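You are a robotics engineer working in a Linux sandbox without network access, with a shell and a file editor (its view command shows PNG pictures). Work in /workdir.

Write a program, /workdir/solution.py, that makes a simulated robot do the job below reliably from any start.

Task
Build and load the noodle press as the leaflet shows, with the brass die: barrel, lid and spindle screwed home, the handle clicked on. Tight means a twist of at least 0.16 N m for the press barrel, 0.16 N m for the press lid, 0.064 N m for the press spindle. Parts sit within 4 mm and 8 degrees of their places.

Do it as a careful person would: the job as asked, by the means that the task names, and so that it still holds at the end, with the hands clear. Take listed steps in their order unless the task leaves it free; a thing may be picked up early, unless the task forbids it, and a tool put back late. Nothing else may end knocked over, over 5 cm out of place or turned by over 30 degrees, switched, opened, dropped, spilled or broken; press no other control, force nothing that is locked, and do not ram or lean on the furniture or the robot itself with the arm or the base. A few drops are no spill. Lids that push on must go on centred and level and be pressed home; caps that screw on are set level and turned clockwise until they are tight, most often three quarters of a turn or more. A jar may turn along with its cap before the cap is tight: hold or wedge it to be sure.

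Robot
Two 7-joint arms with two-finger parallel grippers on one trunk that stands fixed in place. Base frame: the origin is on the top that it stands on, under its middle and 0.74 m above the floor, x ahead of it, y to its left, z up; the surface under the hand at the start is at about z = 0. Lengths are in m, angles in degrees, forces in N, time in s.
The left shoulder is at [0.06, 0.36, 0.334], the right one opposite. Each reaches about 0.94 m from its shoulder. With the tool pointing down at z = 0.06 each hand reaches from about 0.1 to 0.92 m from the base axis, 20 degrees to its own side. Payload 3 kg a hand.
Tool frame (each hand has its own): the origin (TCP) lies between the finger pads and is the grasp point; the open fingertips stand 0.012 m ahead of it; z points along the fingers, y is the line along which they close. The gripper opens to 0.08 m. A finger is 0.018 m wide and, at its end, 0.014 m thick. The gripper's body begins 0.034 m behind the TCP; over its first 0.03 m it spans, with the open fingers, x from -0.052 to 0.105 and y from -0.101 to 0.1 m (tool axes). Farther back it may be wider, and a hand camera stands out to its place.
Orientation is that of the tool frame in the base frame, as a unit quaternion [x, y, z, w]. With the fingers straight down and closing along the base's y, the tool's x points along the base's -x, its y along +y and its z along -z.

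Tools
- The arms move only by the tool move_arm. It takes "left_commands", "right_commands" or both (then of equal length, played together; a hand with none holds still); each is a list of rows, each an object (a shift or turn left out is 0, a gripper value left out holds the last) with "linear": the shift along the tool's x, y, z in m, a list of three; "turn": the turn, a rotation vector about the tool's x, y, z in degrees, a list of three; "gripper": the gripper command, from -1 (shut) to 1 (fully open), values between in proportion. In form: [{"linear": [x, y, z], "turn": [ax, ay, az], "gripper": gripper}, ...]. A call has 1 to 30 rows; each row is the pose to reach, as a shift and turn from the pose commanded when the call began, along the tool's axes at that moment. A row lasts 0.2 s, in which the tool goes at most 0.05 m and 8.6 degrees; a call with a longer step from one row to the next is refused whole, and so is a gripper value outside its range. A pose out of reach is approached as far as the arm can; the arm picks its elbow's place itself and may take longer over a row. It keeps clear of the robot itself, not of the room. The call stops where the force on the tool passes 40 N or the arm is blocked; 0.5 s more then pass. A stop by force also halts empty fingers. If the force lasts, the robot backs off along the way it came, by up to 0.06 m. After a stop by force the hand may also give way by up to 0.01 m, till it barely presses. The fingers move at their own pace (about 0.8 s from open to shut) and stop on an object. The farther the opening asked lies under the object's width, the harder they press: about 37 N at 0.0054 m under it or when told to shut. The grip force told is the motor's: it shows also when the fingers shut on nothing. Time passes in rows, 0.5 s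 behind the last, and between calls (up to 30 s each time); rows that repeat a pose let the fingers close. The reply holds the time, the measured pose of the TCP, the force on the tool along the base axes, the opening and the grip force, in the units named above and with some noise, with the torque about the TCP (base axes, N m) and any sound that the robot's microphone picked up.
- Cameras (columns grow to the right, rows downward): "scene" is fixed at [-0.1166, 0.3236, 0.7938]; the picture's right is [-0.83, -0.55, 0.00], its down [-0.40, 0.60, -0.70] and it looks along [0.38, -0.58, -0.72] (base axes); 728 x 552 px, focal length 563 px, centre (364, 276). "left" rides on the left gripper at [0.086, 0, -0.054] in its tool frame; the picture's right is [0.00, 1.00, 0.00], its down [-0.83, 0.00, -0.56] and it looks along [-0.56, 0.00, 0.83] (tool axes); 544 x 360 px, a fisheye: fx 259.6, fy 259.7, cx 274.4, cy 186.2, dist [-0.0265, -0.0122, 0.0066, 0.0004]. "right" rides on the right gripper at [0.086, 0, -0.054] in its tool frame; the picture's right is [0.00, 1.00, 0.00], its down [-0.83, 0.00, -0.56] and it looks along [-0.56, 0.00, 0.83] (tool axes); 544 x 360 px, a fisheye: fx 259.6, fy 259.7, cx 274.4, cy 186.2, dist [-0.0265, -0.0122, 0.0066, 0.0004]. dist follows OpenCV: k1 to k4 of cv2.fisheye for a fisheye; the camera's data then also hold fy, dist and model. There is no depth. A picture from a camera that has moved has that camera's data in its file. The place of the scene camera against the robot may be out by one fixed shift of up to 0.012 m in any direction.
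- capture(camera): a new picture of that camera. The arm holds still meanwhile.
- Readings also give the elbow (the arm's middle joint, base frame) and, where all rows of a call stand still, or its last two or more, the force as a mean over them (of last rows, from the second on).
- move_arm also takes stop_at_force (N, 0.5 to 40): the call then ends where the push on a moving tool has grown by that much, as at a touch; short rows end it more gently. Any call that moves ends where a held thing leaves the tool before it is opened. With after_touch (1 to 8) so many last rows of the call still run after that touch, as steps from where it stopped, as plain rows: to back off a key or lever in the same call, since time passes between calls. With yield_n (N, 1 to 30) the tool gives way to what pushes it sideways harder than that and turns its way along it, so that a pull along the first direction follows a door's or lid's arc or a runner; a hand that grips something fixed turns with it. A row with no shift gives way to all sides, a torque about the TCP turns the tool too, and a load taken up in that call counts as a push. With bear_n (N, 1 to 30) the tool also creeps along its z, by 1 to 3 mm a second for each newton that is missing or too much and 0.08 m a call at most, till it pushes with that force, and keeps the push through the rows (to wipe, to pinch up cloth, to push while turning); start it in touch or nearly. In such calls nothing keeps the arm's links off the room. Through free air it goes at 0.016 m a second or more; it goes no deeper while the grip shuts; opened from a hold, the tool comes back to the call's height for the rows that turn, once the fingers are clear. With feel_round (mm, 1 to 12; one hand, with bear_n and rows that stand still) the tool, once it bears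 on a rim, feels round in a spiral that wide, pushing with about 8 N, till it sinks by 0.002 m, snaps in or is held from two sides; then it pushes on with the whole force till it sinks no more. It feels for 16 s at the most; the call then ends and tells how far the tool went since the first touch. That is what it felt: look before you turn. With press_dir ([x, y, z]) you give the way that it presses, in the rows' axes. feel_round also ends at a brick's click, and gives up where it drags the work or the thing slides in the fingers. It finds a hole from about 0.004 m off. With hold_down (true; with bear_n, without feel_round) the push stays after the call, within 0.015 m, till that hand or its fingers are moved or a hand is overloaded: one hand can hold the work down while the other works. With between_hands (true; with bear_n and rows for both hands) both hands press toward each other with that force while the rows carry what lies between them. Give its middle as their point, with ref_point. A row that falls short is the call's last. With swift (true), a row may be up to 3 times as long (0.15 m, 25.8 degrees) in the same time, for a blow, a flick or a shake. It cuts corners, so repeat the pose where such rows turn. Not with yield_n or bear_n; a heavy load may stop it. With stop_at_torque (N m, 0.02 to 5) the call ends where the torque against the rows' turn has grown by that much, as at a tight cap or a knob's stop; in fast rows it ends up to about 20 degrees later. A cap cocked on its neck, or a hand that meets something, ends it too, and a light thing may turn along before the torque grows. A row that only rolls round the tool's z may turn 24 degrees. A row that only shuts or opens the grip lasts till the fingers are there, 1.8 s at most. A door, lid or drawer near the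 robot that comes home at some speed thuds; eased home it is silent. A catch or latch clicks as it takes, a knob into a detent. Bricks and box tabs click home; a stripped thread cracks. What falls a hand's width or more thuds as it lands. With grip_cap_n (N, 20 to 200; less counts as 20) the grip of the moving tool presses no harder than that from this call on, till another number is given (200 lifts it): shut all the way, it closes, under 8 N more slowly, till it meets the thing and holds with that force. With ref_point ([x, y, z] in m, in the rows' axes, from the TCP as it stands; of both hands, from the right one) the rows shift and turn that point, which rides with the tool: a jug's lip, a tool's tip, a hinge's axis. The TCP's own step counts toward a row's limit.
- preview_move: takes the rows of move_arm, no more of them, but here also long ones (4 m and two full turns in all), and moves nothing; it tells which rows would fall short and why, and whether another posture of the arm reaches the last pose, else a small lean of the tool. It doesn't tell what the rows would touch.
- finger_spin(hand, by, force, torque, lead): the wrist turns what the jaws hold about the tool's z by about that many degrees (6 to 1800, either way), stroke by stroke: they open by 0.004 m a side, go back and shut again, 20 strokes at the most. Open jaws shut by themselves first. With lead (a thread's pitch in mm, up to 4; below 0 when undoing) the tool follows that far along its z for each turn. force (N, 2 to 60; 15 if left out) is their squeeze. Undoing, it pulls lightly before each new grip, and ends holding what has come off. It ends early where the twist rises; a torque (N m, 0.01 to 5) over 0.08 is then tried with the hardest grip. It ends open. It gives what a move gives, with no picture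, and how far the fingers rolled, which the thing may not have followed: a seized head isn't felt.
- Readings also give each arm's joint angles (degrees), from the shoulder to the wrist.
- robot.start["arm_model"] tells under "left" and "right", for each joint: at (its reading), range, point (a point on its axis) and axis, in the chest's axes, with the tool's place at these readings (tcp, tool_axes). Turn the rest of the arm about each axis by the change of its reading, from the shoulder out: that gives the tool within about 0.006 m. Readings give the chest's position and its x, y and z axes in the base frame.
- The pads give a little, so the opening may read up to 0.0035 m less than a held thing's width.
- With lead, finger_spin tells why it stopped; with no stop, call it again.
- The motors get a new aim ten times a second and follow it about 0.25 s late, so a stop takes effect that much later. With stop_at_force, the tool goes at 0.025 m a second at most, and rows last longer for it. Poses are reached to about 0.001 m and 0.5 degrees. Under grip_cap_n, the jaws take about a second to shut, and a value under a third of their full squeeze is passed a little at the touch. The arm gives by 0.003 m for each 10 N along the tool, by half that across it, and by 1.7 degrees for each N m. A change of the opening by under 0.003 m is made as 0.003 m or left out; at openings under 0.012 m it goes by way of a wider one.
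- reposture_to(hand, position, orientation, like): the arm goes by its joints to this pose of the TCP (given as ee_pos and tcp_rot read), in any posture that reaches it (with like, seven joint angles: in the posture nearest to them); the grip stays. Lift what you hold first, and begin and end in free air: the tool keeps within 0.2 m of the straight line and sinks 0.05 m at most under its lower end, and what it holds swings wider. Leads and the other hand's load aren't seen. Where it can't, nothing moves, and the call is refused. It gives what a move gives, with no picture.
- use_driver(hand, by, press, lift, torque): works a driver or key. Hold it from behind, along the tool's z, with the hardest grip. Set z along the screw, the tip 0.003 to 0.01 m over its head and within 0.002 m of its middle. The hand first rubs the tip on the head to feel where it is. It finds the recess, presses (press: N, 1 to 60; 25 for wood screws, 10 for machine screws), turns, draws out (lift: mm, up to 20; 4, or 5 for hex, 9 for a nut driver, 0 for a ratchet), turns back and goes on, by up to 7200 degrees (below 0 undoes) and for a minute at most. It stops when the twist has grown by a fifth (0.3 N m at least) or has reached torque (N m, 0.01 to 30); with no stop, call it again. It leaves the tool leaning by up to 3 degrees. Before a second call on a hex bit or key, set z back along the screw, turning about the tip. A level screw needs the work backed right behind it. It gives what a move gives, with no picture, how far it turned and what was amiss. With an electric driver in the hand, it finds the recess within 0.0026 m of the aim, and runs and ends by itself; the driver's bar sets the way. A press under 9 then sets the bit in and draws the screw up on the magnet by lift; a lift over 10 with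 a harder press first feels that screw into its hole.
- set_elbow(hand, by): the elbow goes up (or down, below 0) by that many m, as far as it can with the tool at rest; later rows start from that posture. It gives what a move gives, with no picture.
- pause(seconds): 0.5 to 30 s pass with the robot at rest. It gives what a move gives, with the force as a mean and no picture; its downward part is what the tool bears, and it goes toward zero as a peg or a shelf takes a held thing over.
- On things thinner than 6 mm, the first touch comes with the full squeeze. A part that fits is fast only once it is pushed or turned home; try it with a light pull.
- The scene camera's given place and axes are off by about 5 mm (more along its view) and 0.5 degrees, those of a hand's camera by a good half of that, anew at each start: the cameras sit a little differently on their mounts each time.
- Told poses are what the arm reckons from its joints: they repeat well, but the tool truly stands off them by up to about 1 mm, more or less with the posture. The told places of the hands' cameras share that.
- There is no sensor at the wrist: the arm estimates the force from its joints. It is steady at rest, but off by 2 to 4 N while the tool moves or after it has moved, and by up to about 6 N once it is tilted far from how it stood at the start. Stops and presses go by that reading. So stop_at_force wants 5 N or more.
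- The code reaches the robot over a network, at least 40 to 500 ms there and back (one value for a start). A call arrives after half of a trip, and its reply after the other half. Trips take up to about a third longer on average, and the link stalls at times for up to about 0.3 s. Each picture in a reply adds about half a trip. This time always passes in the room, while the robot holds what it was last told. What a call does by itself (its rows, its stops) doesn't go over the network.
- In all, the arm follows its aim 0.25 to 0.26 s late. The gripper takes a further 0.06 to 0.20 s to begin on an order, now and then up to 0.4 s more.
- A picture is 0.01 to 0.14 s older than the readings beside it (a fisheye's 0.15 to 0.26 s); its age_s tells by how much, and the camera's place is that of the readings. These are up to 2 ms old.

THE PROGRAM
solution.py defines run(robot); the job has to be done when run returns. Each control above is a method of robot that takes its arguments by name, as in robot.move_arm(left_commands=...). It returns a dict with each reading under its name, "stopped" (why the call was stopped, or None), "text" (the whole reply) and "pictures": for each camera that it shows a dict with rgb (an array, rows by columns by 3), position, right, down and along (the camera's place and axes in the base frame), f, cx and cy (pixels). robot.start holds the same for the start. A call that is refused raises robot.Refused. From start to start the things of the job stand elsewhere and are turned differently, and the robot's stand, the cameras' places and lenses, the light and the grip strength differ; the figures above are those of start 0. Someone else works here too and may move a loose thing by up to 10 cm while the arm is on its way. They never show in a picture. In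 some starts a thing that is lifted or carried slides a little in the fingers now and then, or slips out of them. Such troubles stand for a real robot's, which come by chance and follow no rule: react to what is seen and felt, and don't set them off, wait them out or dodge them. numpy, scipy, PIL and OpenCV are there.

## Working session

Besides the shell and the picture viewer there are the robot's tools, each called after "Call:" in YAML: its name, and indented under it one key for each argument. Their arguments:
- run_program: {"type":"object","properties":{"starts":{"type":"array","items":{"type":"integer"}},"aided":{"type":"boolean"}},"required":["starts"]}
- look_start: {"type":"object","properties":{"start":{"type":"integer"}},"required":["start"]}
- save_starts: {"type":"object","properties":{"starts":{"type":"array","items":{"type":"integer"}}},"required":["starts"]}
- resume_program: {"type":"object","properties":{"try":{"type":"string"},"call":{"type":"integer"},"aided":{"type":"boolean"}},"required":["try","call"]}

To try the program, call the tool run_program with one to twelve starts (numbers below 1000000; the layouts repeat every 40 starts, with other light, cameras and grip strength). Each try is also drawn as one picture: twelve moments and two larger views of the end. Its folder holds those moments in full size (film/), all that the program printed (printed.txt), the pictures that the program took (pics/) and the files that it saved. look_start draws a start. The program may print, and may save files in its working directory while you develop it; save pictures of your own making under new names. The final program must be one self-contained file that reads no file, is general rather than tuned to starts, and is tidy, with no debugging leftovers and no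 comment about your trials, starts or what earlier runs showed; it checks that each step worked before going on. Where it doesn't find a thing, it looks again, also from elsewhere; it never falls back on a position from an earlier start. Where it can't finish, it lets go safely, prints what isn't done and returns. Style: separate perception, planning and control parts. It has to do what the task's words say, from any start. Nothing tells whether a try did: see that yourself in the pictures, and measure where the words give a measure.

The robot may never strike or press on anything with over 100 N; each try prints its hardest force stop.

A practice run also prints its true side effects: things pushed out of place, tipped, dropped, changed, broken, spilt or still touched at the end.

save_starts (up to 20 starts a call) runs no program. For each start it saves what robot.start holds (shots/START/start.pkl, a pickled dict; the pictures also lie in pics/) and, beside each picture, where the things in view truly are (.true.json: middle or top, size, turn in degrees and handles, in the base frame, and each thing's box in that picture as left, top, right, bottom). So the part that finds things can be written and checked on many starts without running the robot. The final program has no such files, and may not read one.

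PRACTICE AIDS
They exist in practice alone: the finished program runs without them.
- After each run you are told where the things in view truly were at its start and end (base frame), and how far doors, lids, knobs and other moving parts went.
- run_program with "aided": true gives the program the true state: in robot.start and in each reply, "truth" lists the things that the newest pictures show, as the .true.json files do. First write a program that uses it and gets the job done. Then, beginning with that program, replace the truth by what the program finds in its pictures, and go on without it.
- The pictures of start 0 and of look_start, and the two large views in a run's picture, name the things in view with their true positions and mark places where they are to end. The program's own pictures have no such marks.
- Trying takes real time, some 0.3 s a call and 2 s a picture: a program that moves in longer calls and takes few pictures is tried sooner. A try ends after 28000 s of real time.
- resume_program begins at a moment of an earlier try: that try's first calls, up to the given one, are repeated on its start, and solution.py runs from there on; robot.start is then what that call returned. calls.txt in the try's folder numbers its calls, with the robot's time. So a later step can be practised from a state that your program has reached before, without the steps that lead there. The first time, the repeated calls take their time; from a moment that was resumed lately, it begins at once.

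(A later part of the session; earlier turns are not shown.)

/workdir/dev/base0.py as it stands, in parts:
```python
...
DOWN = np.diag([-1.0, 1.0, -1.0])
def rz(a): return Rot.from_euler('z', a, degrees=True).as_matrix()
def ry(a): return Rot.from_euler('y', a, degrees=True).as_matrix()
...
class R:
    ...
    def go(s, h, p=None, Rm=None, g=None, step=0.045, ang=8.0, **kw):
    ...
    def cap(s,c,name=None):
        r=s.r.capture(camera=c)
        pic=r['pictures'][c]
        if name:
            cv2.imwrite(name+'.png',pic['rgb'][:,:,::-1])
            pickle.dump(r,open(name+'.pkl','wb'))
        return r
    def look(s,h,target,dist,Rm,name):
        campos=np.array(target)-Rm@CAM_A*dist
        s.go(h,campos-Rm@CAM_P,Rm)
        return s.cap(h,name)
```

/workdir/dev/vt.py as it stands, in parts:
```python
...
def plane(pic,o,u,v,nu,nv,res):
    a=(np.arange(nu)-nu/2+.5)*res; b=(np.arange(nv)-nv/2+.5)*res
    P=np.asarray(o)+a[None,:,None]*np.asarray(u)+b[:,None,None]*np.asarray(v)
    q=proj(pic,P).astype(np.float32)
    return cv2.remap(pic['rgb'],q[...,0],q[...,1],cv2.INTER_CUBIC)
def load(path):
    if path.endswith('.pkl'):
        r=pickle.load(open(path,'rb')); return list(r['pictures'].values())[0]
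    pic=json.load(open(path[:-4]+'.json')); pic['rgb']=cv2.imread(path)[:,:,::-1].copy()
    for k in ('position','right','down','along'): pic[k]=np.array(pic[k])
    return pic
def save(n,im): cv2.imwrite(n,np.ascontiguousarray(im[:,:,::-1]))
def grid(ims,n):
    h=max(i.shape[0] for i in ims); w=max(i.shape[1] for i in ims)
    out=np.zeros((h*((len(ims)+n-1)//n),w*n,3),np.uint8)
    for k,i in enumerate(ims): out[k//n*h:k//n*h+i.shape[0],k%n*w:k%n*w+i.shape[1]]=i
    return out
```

View /workdir/v/a.png

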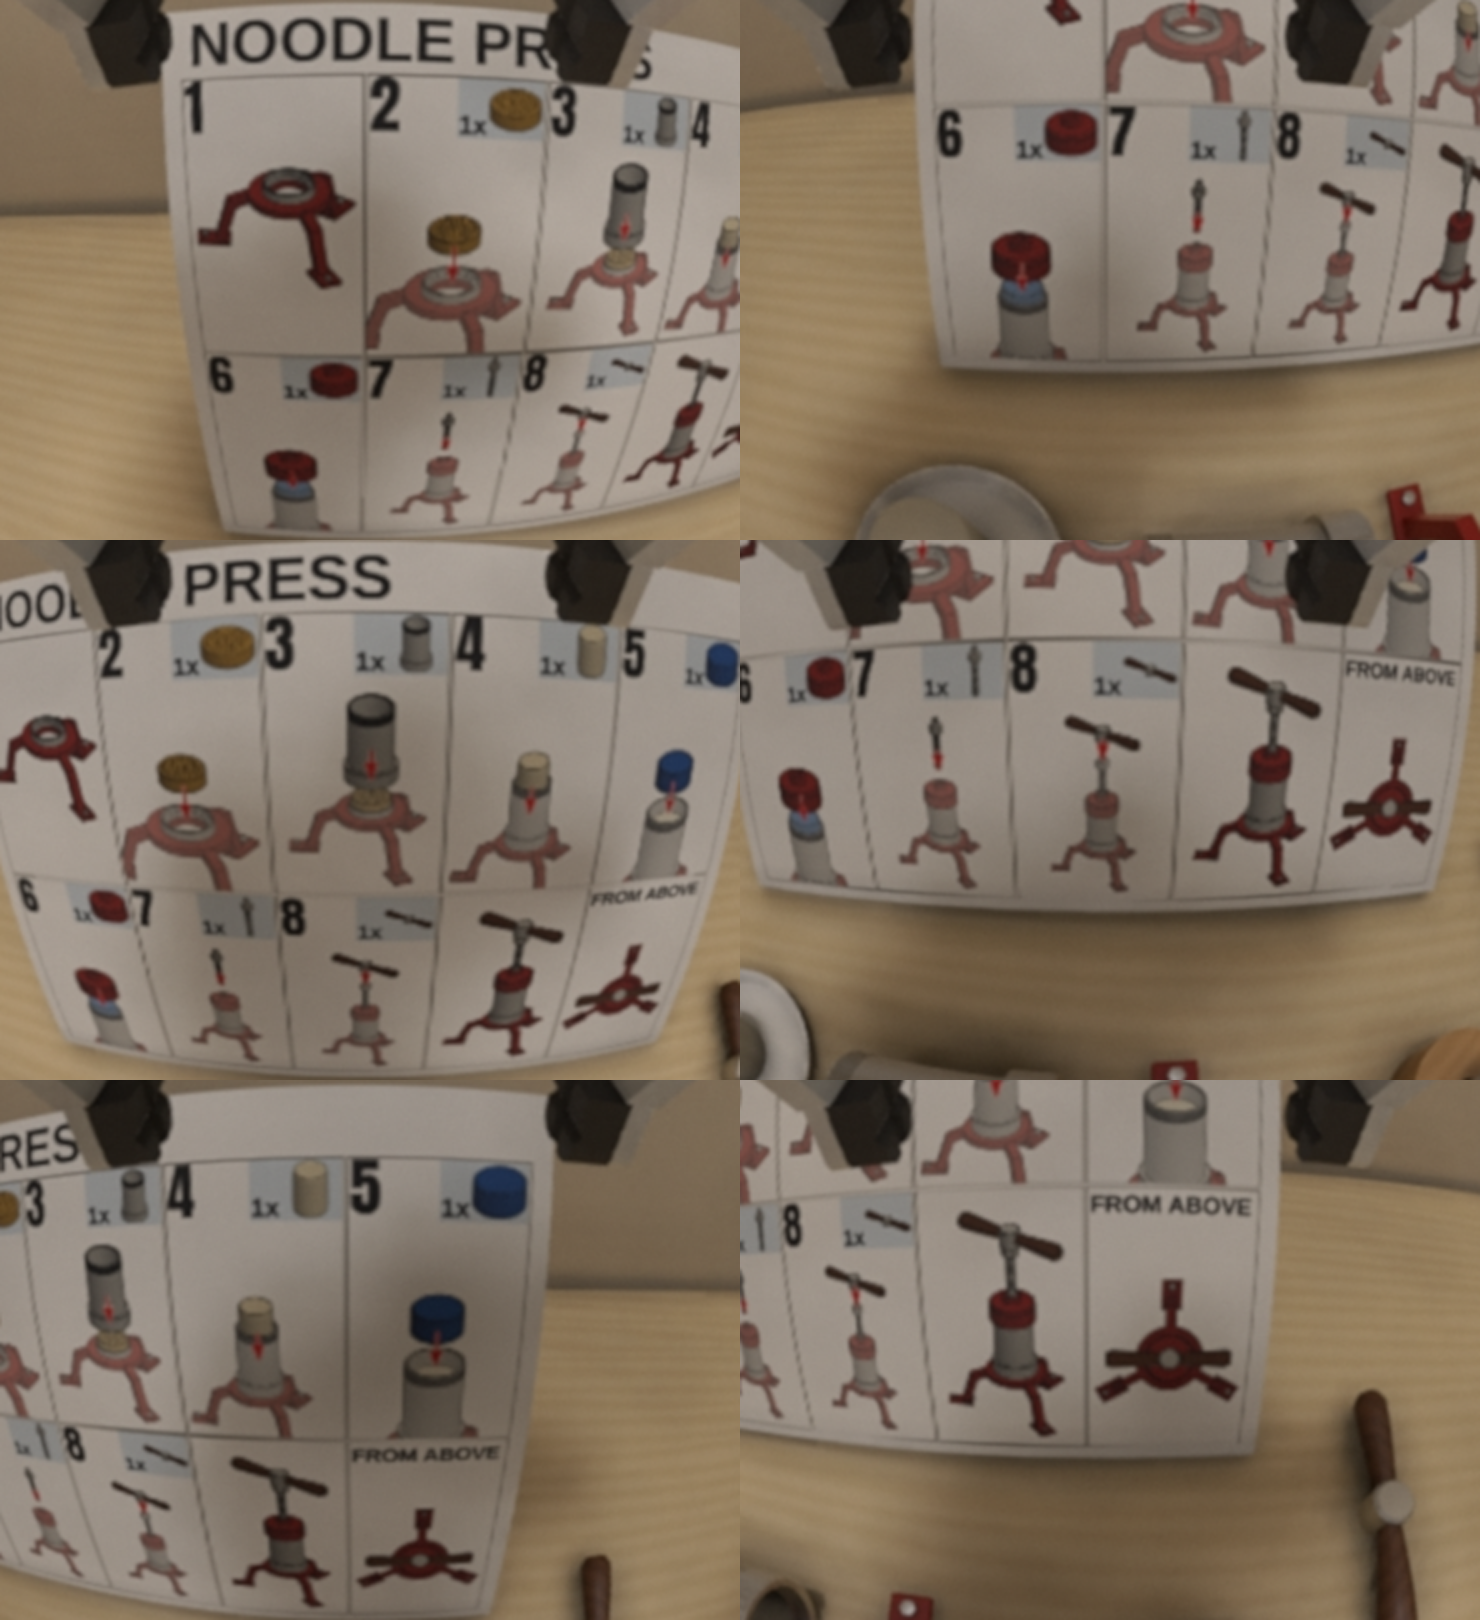

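View /workdir/v/b.png

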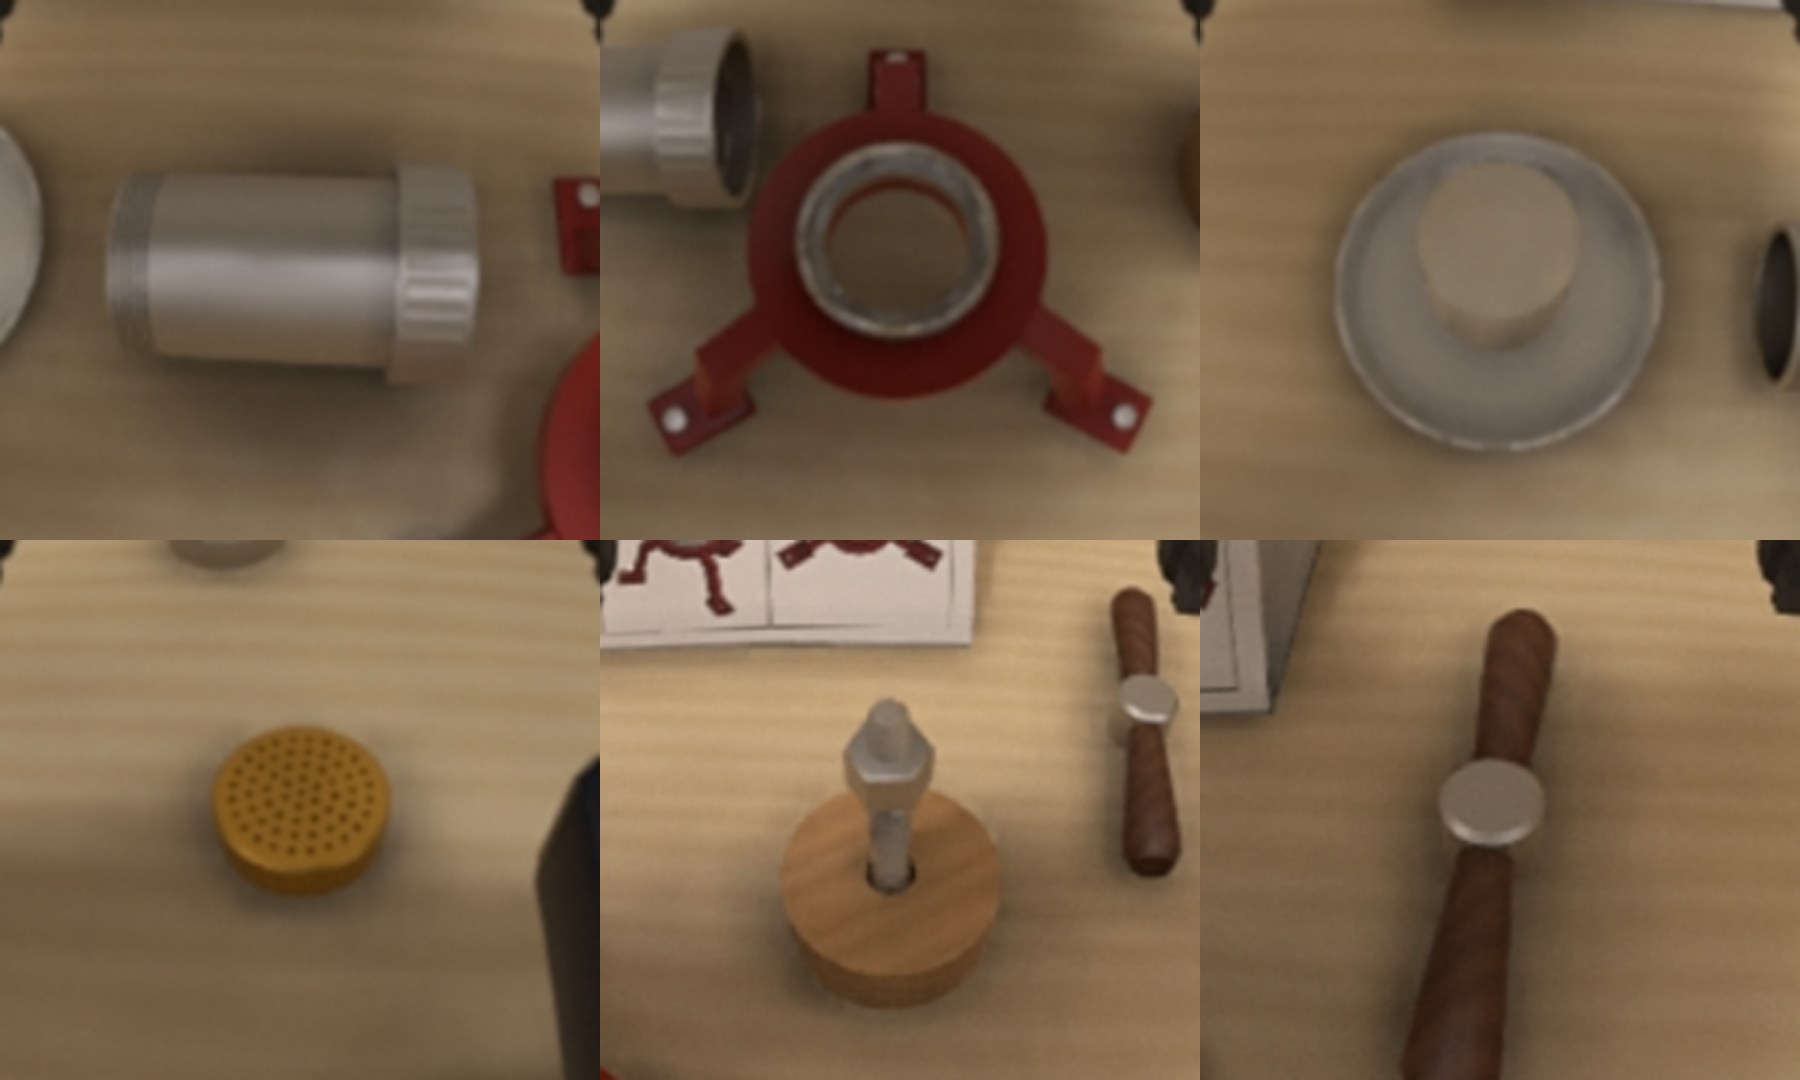

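View /workdir/v/m2.png

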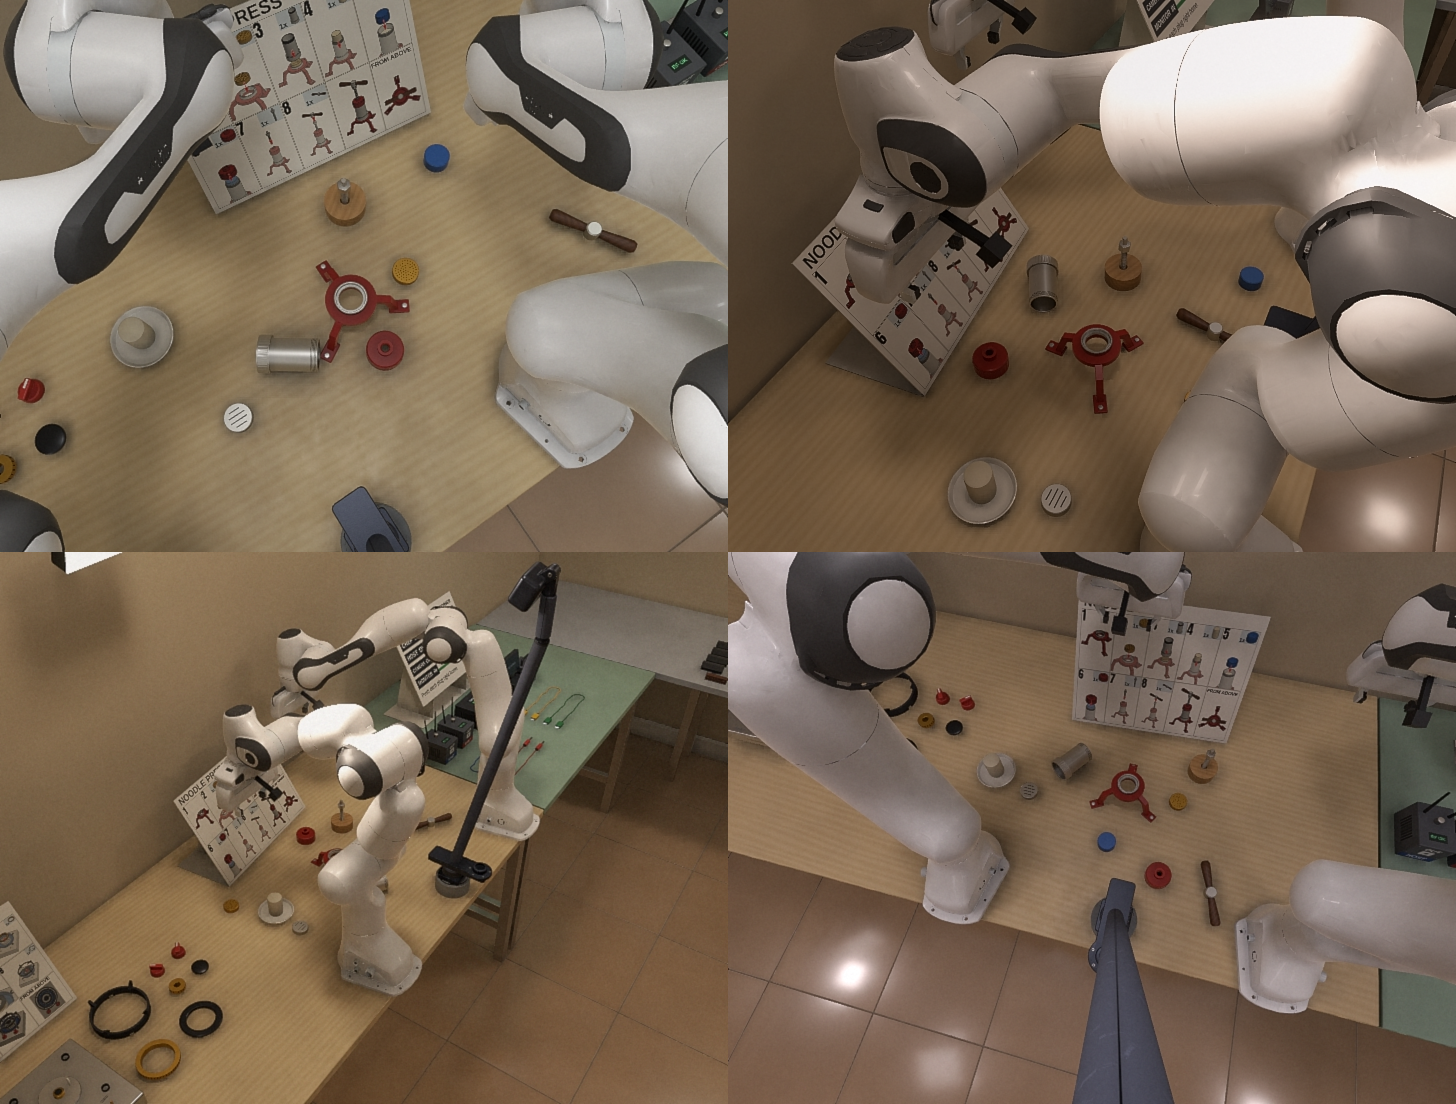

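View /workdir/v/m3.png

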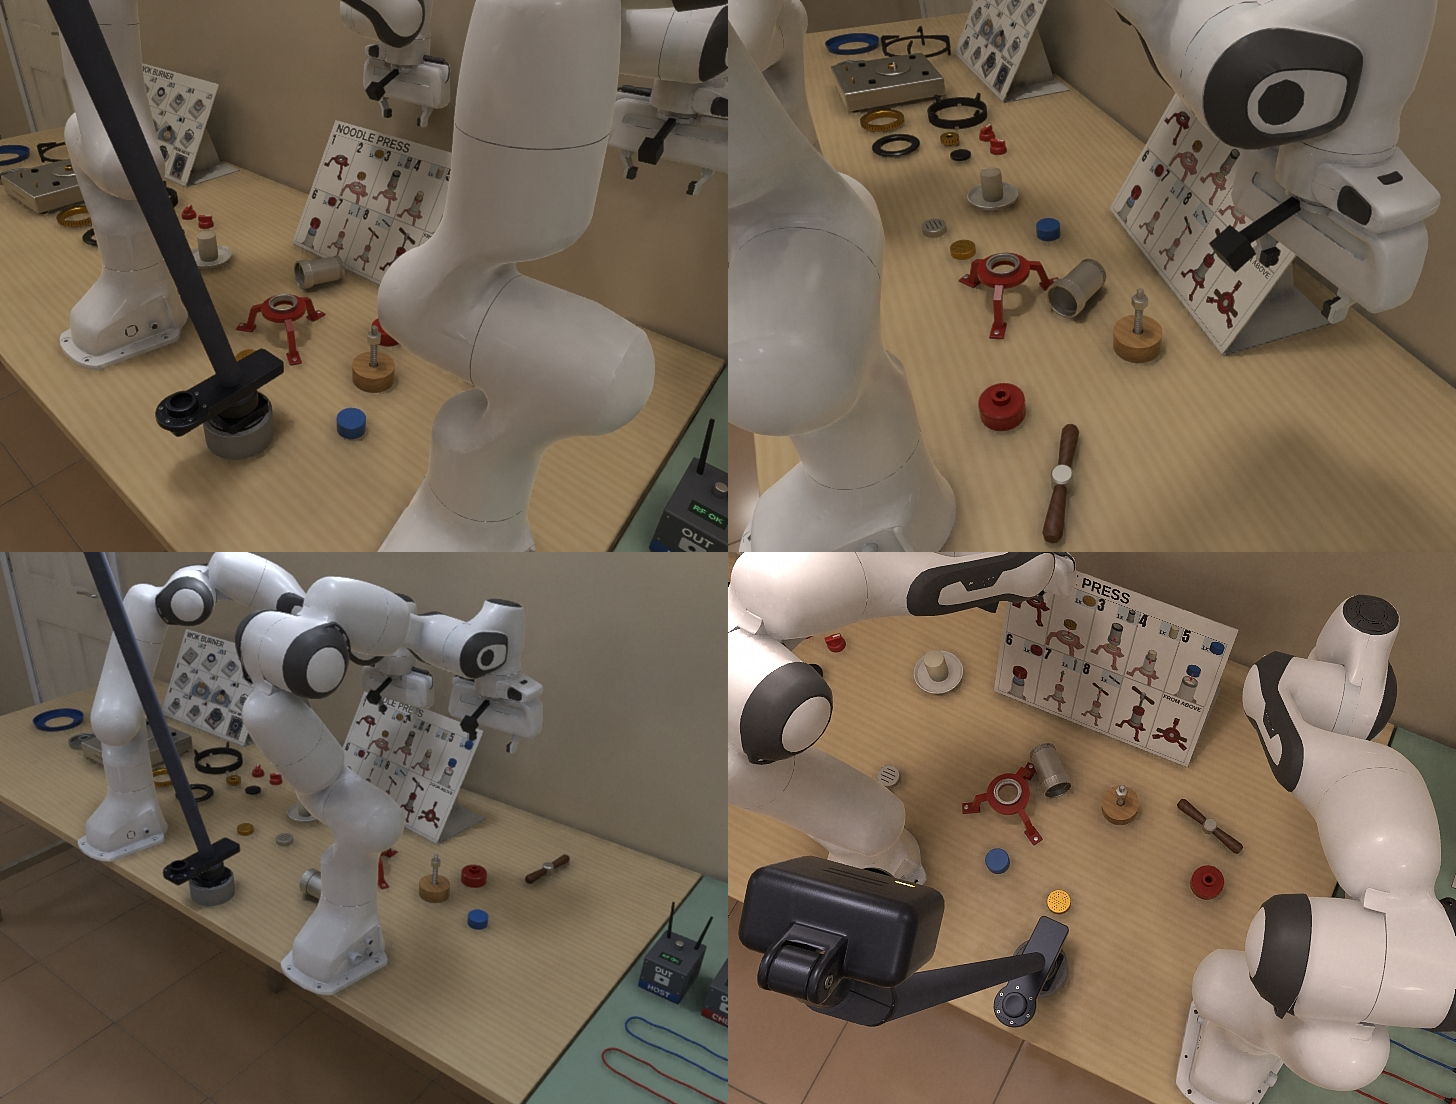

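View /workdir/v/m4.png

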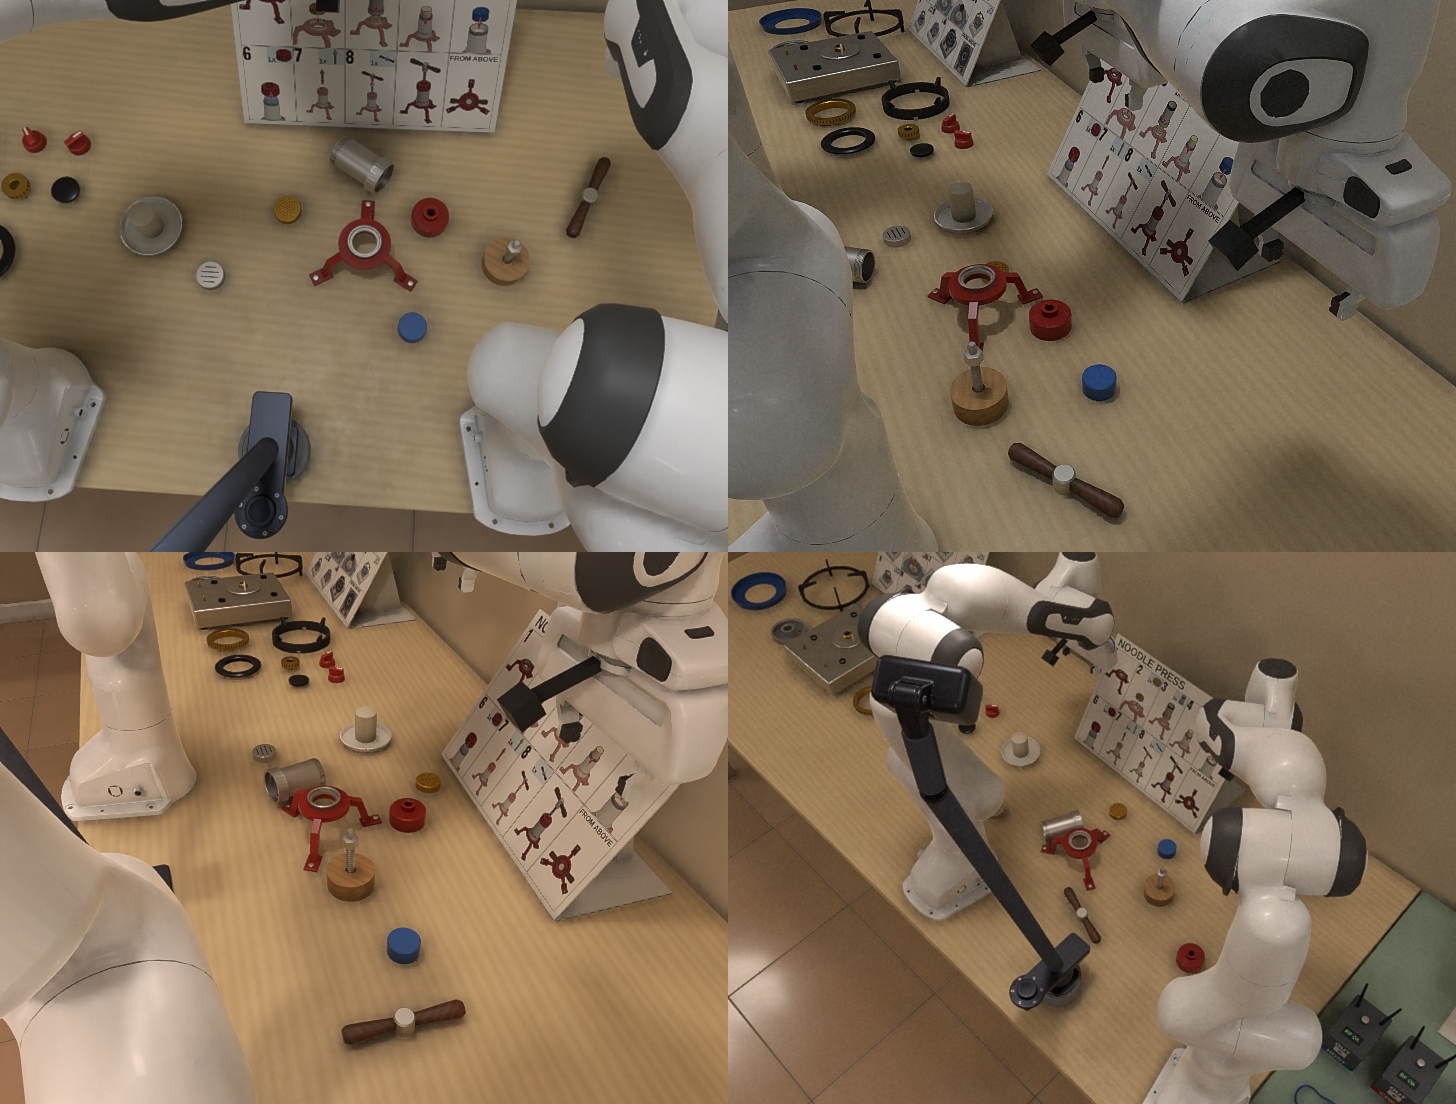

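```bash
cd /workdir; cat > dev/kin.py <<'EOF'
import numpy as np
from scipy.spatial.transform import Rotation as Rot
def skew(a): return np.array([[0,-a[2],a[1]],[a[2],0,-a[0]],[-a[1],a[0],0]])
class Kin:
    def __init__(s, start, h):
        m=start['arm_model'][h]; c=np.array(start['chest position'])
        s.at=np.radians(m['at']); s.lim=np.radians(m['range']); s.pt=np.array(m['point'])+c
        s.ax=np.array(m['axis']); s.ax/=np.linalg.norm(s.ax,axis=1)[:,None]
        s.tcp=np.array(m['tcp'])+c; s.R=Rot.from_matrix(np.array(m['tool_axes']).T).as_matrix()
        s.K=np.array([skew(a) for a in s.ax]); s.K2=s.K@s.K
    def fk(s,q):
        d=q-s.at; R=np.eye(3); t=np.zeros(3); P=[];A=[]
        for i in range(7):
            P.append(R@s.pt[i]+t); A.append(R@s.ax[i])
            Ri=np.eye(3)+np.sin(d[i])*s.K[i]+(1-np.cos(d[i]))*s.K2[i]
            t=t+R@(s.pt[i]-Ri@s.pt[i]); R=R@Ri
        return R@s.tcp+t,R@s.R,np.array(P),np.array(A)
EOF
python3 -c "
import sys; sys.path.insert(0,'dev')
from kin import *; from vt import *
import pickle
st=pickle.load(open('shots/0/start.pkl','rb'))
np.set_printoptions(precision=4,suppress=True)
for h in ['left','right']:
    k=Kin(st,h); p,R,P,A=k.fk(np.zeros(7)); print(h,p,R,P,A,sep='\n')
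k=Kin(st,'left'); print(k.fk(np.radians([47.9, -14.4, 41.3, 171.4, 25.5, 21.6, 64.3]))[0],[0.1073, 0.0545, 0.1182])
pic=load('runs/002_start0/stand.pkl')
save('v/a.png',grid([plane(pic,[0.31,-0.16,z],[0,-1,0],[-1,0,0],700,700,0.0003) for z in (0.003,0.05)],2))
"
```

```text
left
[-0.0278  0.3602  1.241 ]
[[ 1.      0.0001  0.0001]
 [-0.0001  1.      0.0001]
 [-0.0001 -0.0001  1.    ]]
[[ 0.0601  0.3601  0.334 ]
 [ 0.0601  0.3601  0.334 ]
 [ 0.0601  0.3601  0.65  ]
 [ 0.1426  0.3601  0.6501]
 [ 0.0601  0.3601  1.034 ]
 [ 0.0601  0.3601  1.034 ]
 [-0.0279  0.3602  1.141 ]]
[[ 0.      0.     -1.    ]
 [ 0.      1.      0.    ]
 [-0.      0.     -1.    ]
 [ 0.0001  1.     -0.    ]
 [-0.0001 -0.     -1.    ]
 [ 0.      1.     -0.0001]
 [-0.0001 -0.0001 -1.    ]]
right
[-0.0279 -0.36    1.2412]
[[ 1.     -0.0003 -0.    ]
 [ 0.0003  1.     -0.0001]
 [ 0.      0.0001  1.    ]]
[[ 0.0601 -0.3599  0.334 ]
 [ 0.0601 -0.3599  0.334 ]
 [ 0.0601 -0.3599  0.65  ]
 [ 0.1426 -0.3599  0.65  ]
 [ 0.0601 -0.3599  1.0341]
 [ 0.0601 -0.3599  1.0341]
 [-0.0279 -0.36    1.1412]]
[[ 0.      0.      1.    ]
 [-0.      1.      0.    ]
 [ 0.0001 -0.      1.    ]
 [-0.0001  1.      0.0001]
 [ 0.     -0.0001  1.    ]
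 [-0.0002  1.      0.0001]
 [-0.     -0.0001  1.    ]]
[0.1075 0.0543 0.1188] [0.1073, 0.0545, 0.1182]
```

View /workdir/v/a.png

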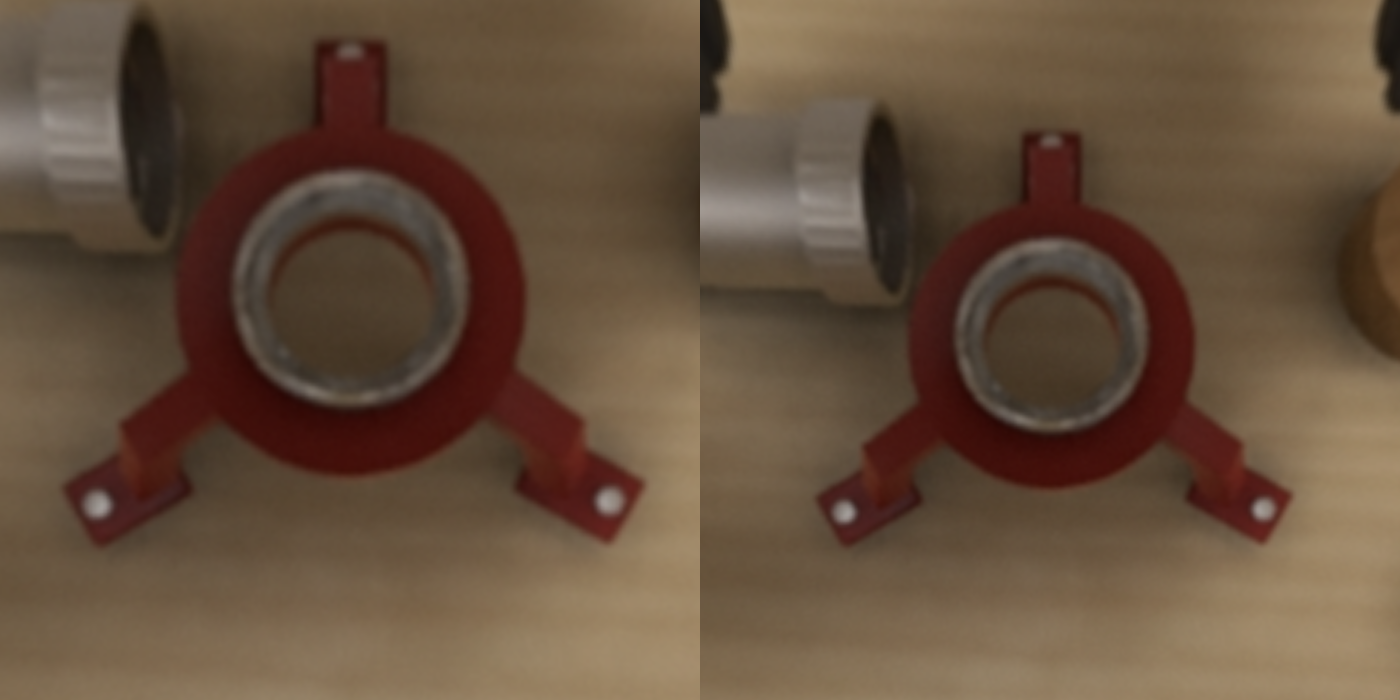

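```bash
cd /workdir; cat dev/base0.py > solution.py; cat >> solution.py <<'EOF'
def run(robot):
    r=R(robot)
    r.go('right',[0.4,-0.6,0.35],DOWN)
    r.go('left',[0.35,-0.124,0.33],DOWN)
    S=np.array([0.31,-0.16,0.055])
    x=robot.preview_move(left_commands=[{'linear':[0,0,0.1]},{'linear':[0.5,0,0.1]},{'linear':[-0.7,0,0.1]}]); print(x['text'],{k:v for k,v in x.items() if k not in('text','truth')})
    x=robot.preview_move(left_commands=[{'turn':[0,0,170]},{'turn':[0,0,-170]}]); print(x['text'],{k:v for k,v in x.items() if k not in('text','truth')})
    for i,yaw in enumerate([0,-60,-120,-180,-240]):
        Rm=rz(yaw)@DOWN
        r.go('left',S+[0,0,0.08],Rm); r.cap('left',f'st{i}a')
        r.go('left',S+[0,0,0.04],Rm); r.cap('left',f'st{i}b')
    r.go('left',S+[0,0,0.15],rz(-120)@DOWN)
    r.go('left',S+[0,0,0.15],DOWN)
    r.look('left',S,0.17,ry(34)@DOWN,'sttop')
    r.go('left',S+[0,0,0.15],DOWN)
    r.look('left',S,0.17,ry(-25)@DOWN,'stside')
    r.go('left',S+[0,0,0.15],DOWN)
    P=np.array([0.353,-0.299,0.095])
    for i,yaw in enumerate([0,-60,-120]):
        r.go('left',P+[0,0,0.05],rz(yaw)@DOWN); r.cap('left',f'sp{i}')
    r.look('left',P,0.15,rz(-90)@ry(34)@DOWN,'sptop')
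    r.go('left',P+[0,0,0.1],rz(-90)@DOWN)
    r.look('left',P,0.15,rz(-90)@ry(-25)@DOWN,'spside')
    r.go('left',P+[0,0,0.1],rz(-90)@DOWN)
    P=np.array([0.225,-0.331,0.03])
    r.go('left',P+[0,0,0.15],rz(-90)@DOWN)
    r.go('left',P+[0,0,0.08],rz(-90)@DOWN); r.cap('left','lid0')
    r.look('left',P,0.17,rz(-90)@ry(25)@DOWN,'lidtop')
    r.go('left',P+[0,0,0.15],rz(-90)@DOWN)
    P=np.array([0.14,-0.108,0.02])
    r.go('left',P+[0.05,0,0.15],rz(-150)@DOWN)
    r.go('left',P+[0,0,0.08],rz(-150)@DOWN); r.cap('left','pis0')
    r.go('left',[0.3,0,0.3],rz(-90)@DOWN)
    x=robot.reposture_to(hand='left',position=[0.45,0.3,0.35],orientation=[0,1,0,0]); print(x['text'])
    x=robot.reposture_to(hand='right',position=[0.229,-0.487,0.12],orientation=[0,1,0,0]); print(x['text'])
EOF
```

```text
(no output)
```

Call:
run_program:
  starts: [0]

```text
start 0: the program ran to its end; ended at 73 s after 56 calls; force stops 0; side effects: none; picture: runs/003_start0/film.png
truly, at the start (base frame, m): brass vermicelli die middle [0.134, 0.054, 0.007], turned -128.0 degrees; rice dough roll middle [0.38, 0.066, 0.034], turned 111.0 degrees; press piston middle [0.14, -0.108, 0.012], turned 167.0 degrees; press barrel middle [0.367, -0.062, 0.027], turned 86.0 degrees; press lid middle [0.225, -0.331, 0.019], turned 156.0 degrees; press spindle middle [0.353, -0.299, 0.056], turned -58.0 degrees; press handle middle [0.439, -0.402, 0.012], turned 172.0 degrees; leaflet middle [0.583, -0.124, 0.133], turned -91.0 degrees; dough saucer middle [0.38, 0.066, 0.007], turned 111.0 degrees; spindle block middle [0.353, -0.299, 0.015], turned 122.0 degrees
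truly, at the end (base frame, m): brass vermicelli die middle [0.134, 0.054, 0.007], turned -128.0 degrees; rice dough roll middle [0.38, 0.066, 0.034], turned 111.0 degrees; press piston middle [0.14, -0.108, 0.012], turned 167.0 degrees; press barrel middle [0.367, -0.062, 0.027], turned 86.0 degrees; press lid middle [0.225, -0.331, 0.019], turned 156.0 degrees; press spindle middle [0.353, -0.299, 0.056], turned -58.0 degrees; press handle middle [0.439, -0.402, 0.012], turned 172.0 degrees; spindle block middle [0.353, -0.299, 0.015], turned 122.0 degrees; gas knob middle [0.475, 0.33, 0.014], turned -135.0 degrees; inner cap middle [0.39, 0.335, 0.007], turned -90.0 degrees; dough saucer middle [0.38, 0.066, 0.007], turned 111.0 degrees; steel ribbon die middle [0.26, 0.08, 0.007], turned -90.0 degrees
14.9] STOP None
 left t 56.9 [0.2459, -0.3255, 0.1819] [-90.2  -0.2  -0. ] F [2.4, -0.1, -0.2] M [-0.04, 0.22, -0.12] gap 0.0799 0.0 q [27.3, 69.7, 76.1, 82.1, -67.8, 79.9, 14.8] STOP None
 left t 58.2 [0.2459, -0.3255, 0.182] [-90.2  -0.2  -0. ] F [2.5, -0.2, -0.2] M [-0.04, 0.22, -0.12] gap 0.0799 0.0 q [27.3, 69.7, 76.1, 82.1, -67.8, 79.9, 14.8] STOP None
 left t 59.5 [0.2459, -0.3255, 0.182] [-90.2  -0.2  -0. ] F [2.3, -0.1, -0.3] M [-0.04, 0.21, -0.11] gap 0.0799 0.0 q [27.3, 69.7, 76.1, 82.1, -67.8, 79.9, 14.8] STOP None
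 left t 61.9 [0.1902, -0.1082, 0.1695] [-1.502e+02 -1.000e-01 -4.000e-01] F [0.5, -0.7, 0.0] M [0.21, -0.15, -0.13] gap 0.0799 0.2 q [-10.5, 68.3, 90.2, 133.8, -74.3, 75.1, -28.8] STOP None
 left t 63.0 [0.1403, -0.1079, 0.099] [-1.499e+02 -1.000e-01  4.000e-01] F [0.3, 0.0, -1.2] M [-0.08, -0.05, 0.1] gap 0.0799 0.0 q [-2.4, 70.1, 80.8, 135.1, -81.6, 70.1, -20.4] STOP None
 left t 65.8 [0.2999, 0.0009, 0.3] [-90.    0.2  -0.1] F [-0.1, -0.9, 0.9] M [-0.09, -0.13, 0.04] gap 0.0799 0.0 q [-41.1, 64.1, 111.8, 137.6, -56.8, 84.2, 9.9] STOP None
time_s: 68.2
left_ee_pos: [0.4495, 0.2999, 0.3503]
left_tcp_rot: [-0.001, 1.0, -0.002, 0.001]
left_force: [-0.3, -1.0, 0.4]
left_moment: [0.05, -0.21, -0.09]
left_finger_gap: 0.0799
left_finger_force: 0.0
left_joint angles: [-93.4, 66.9, 121.8, 139.2, -51.3, 90.9, 53.0]
left_elbow: [0.1139, 0.637, 0.498]
right_ee_pos: [0.3997, -0.5998, 0.35]
right_tcp_rot: [0.0, 1.0, 0.0, 0.0]
right_force: [0.9, 0.1, -0.8]
right_moment: [0.04, 0.06, 0.0]
right_finger_gap: 0.0799
right_finger_force: 0.0
right_joint angles: [-26.4, -24.0, -8.2, 140.6, -3.7, 63.3, -32.2]
right_elbow: [0.0063, -0.346, 0.6561]
chest position: [0.0001, 0.0001, 0.334]
chest axes: [[1.0, 0.0003, 0.0], [-0.0003, 1.0, 0.0], [0.0, 0.0, 1.0]]
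time_s: 72.5
left_ee_pos: [0.4498, 0.2996, 0.3502]
left_tcp_rot: [0.0, 1.0, -0.002, 0.0]
left_force: [-0.3, -0.9, 0.4]
left_moment: [0.05, -0.26, -0.01]
left_finger_gap: 0.0799
left_finger_force: 0.1
left_joint angles: [-93.3, 66.9, 121.8, 139.1, -51.3, 90.9, 52.9]
left_elbow: [0.1139, 0.637, 0.498]
right_ee_pos: [0.2288, -0.4868, 0.1197]
right_tcp_rot: [-0.002, 1.0, -0.002, 0.001]
right_force: [0.3, 0.1, -0.3]
right_moment: [0.08, -0.01, -0.03]
right_finger_gap: 0.0799
right_finger_force: 0.1
right_joint angles: [53.4, -18.1, -76.4, 163.4, 137.9, -27.1, -163.7]
right_elbow: [0.0772, -0.4721, 0.6398]
chest position: [0.0001, 0.0001, 0.334]
chest axes: [[1.0, 0.0, 0.0], [0.0, 1.0, 0.0], [0.0, 0.0, 1.0]]
```

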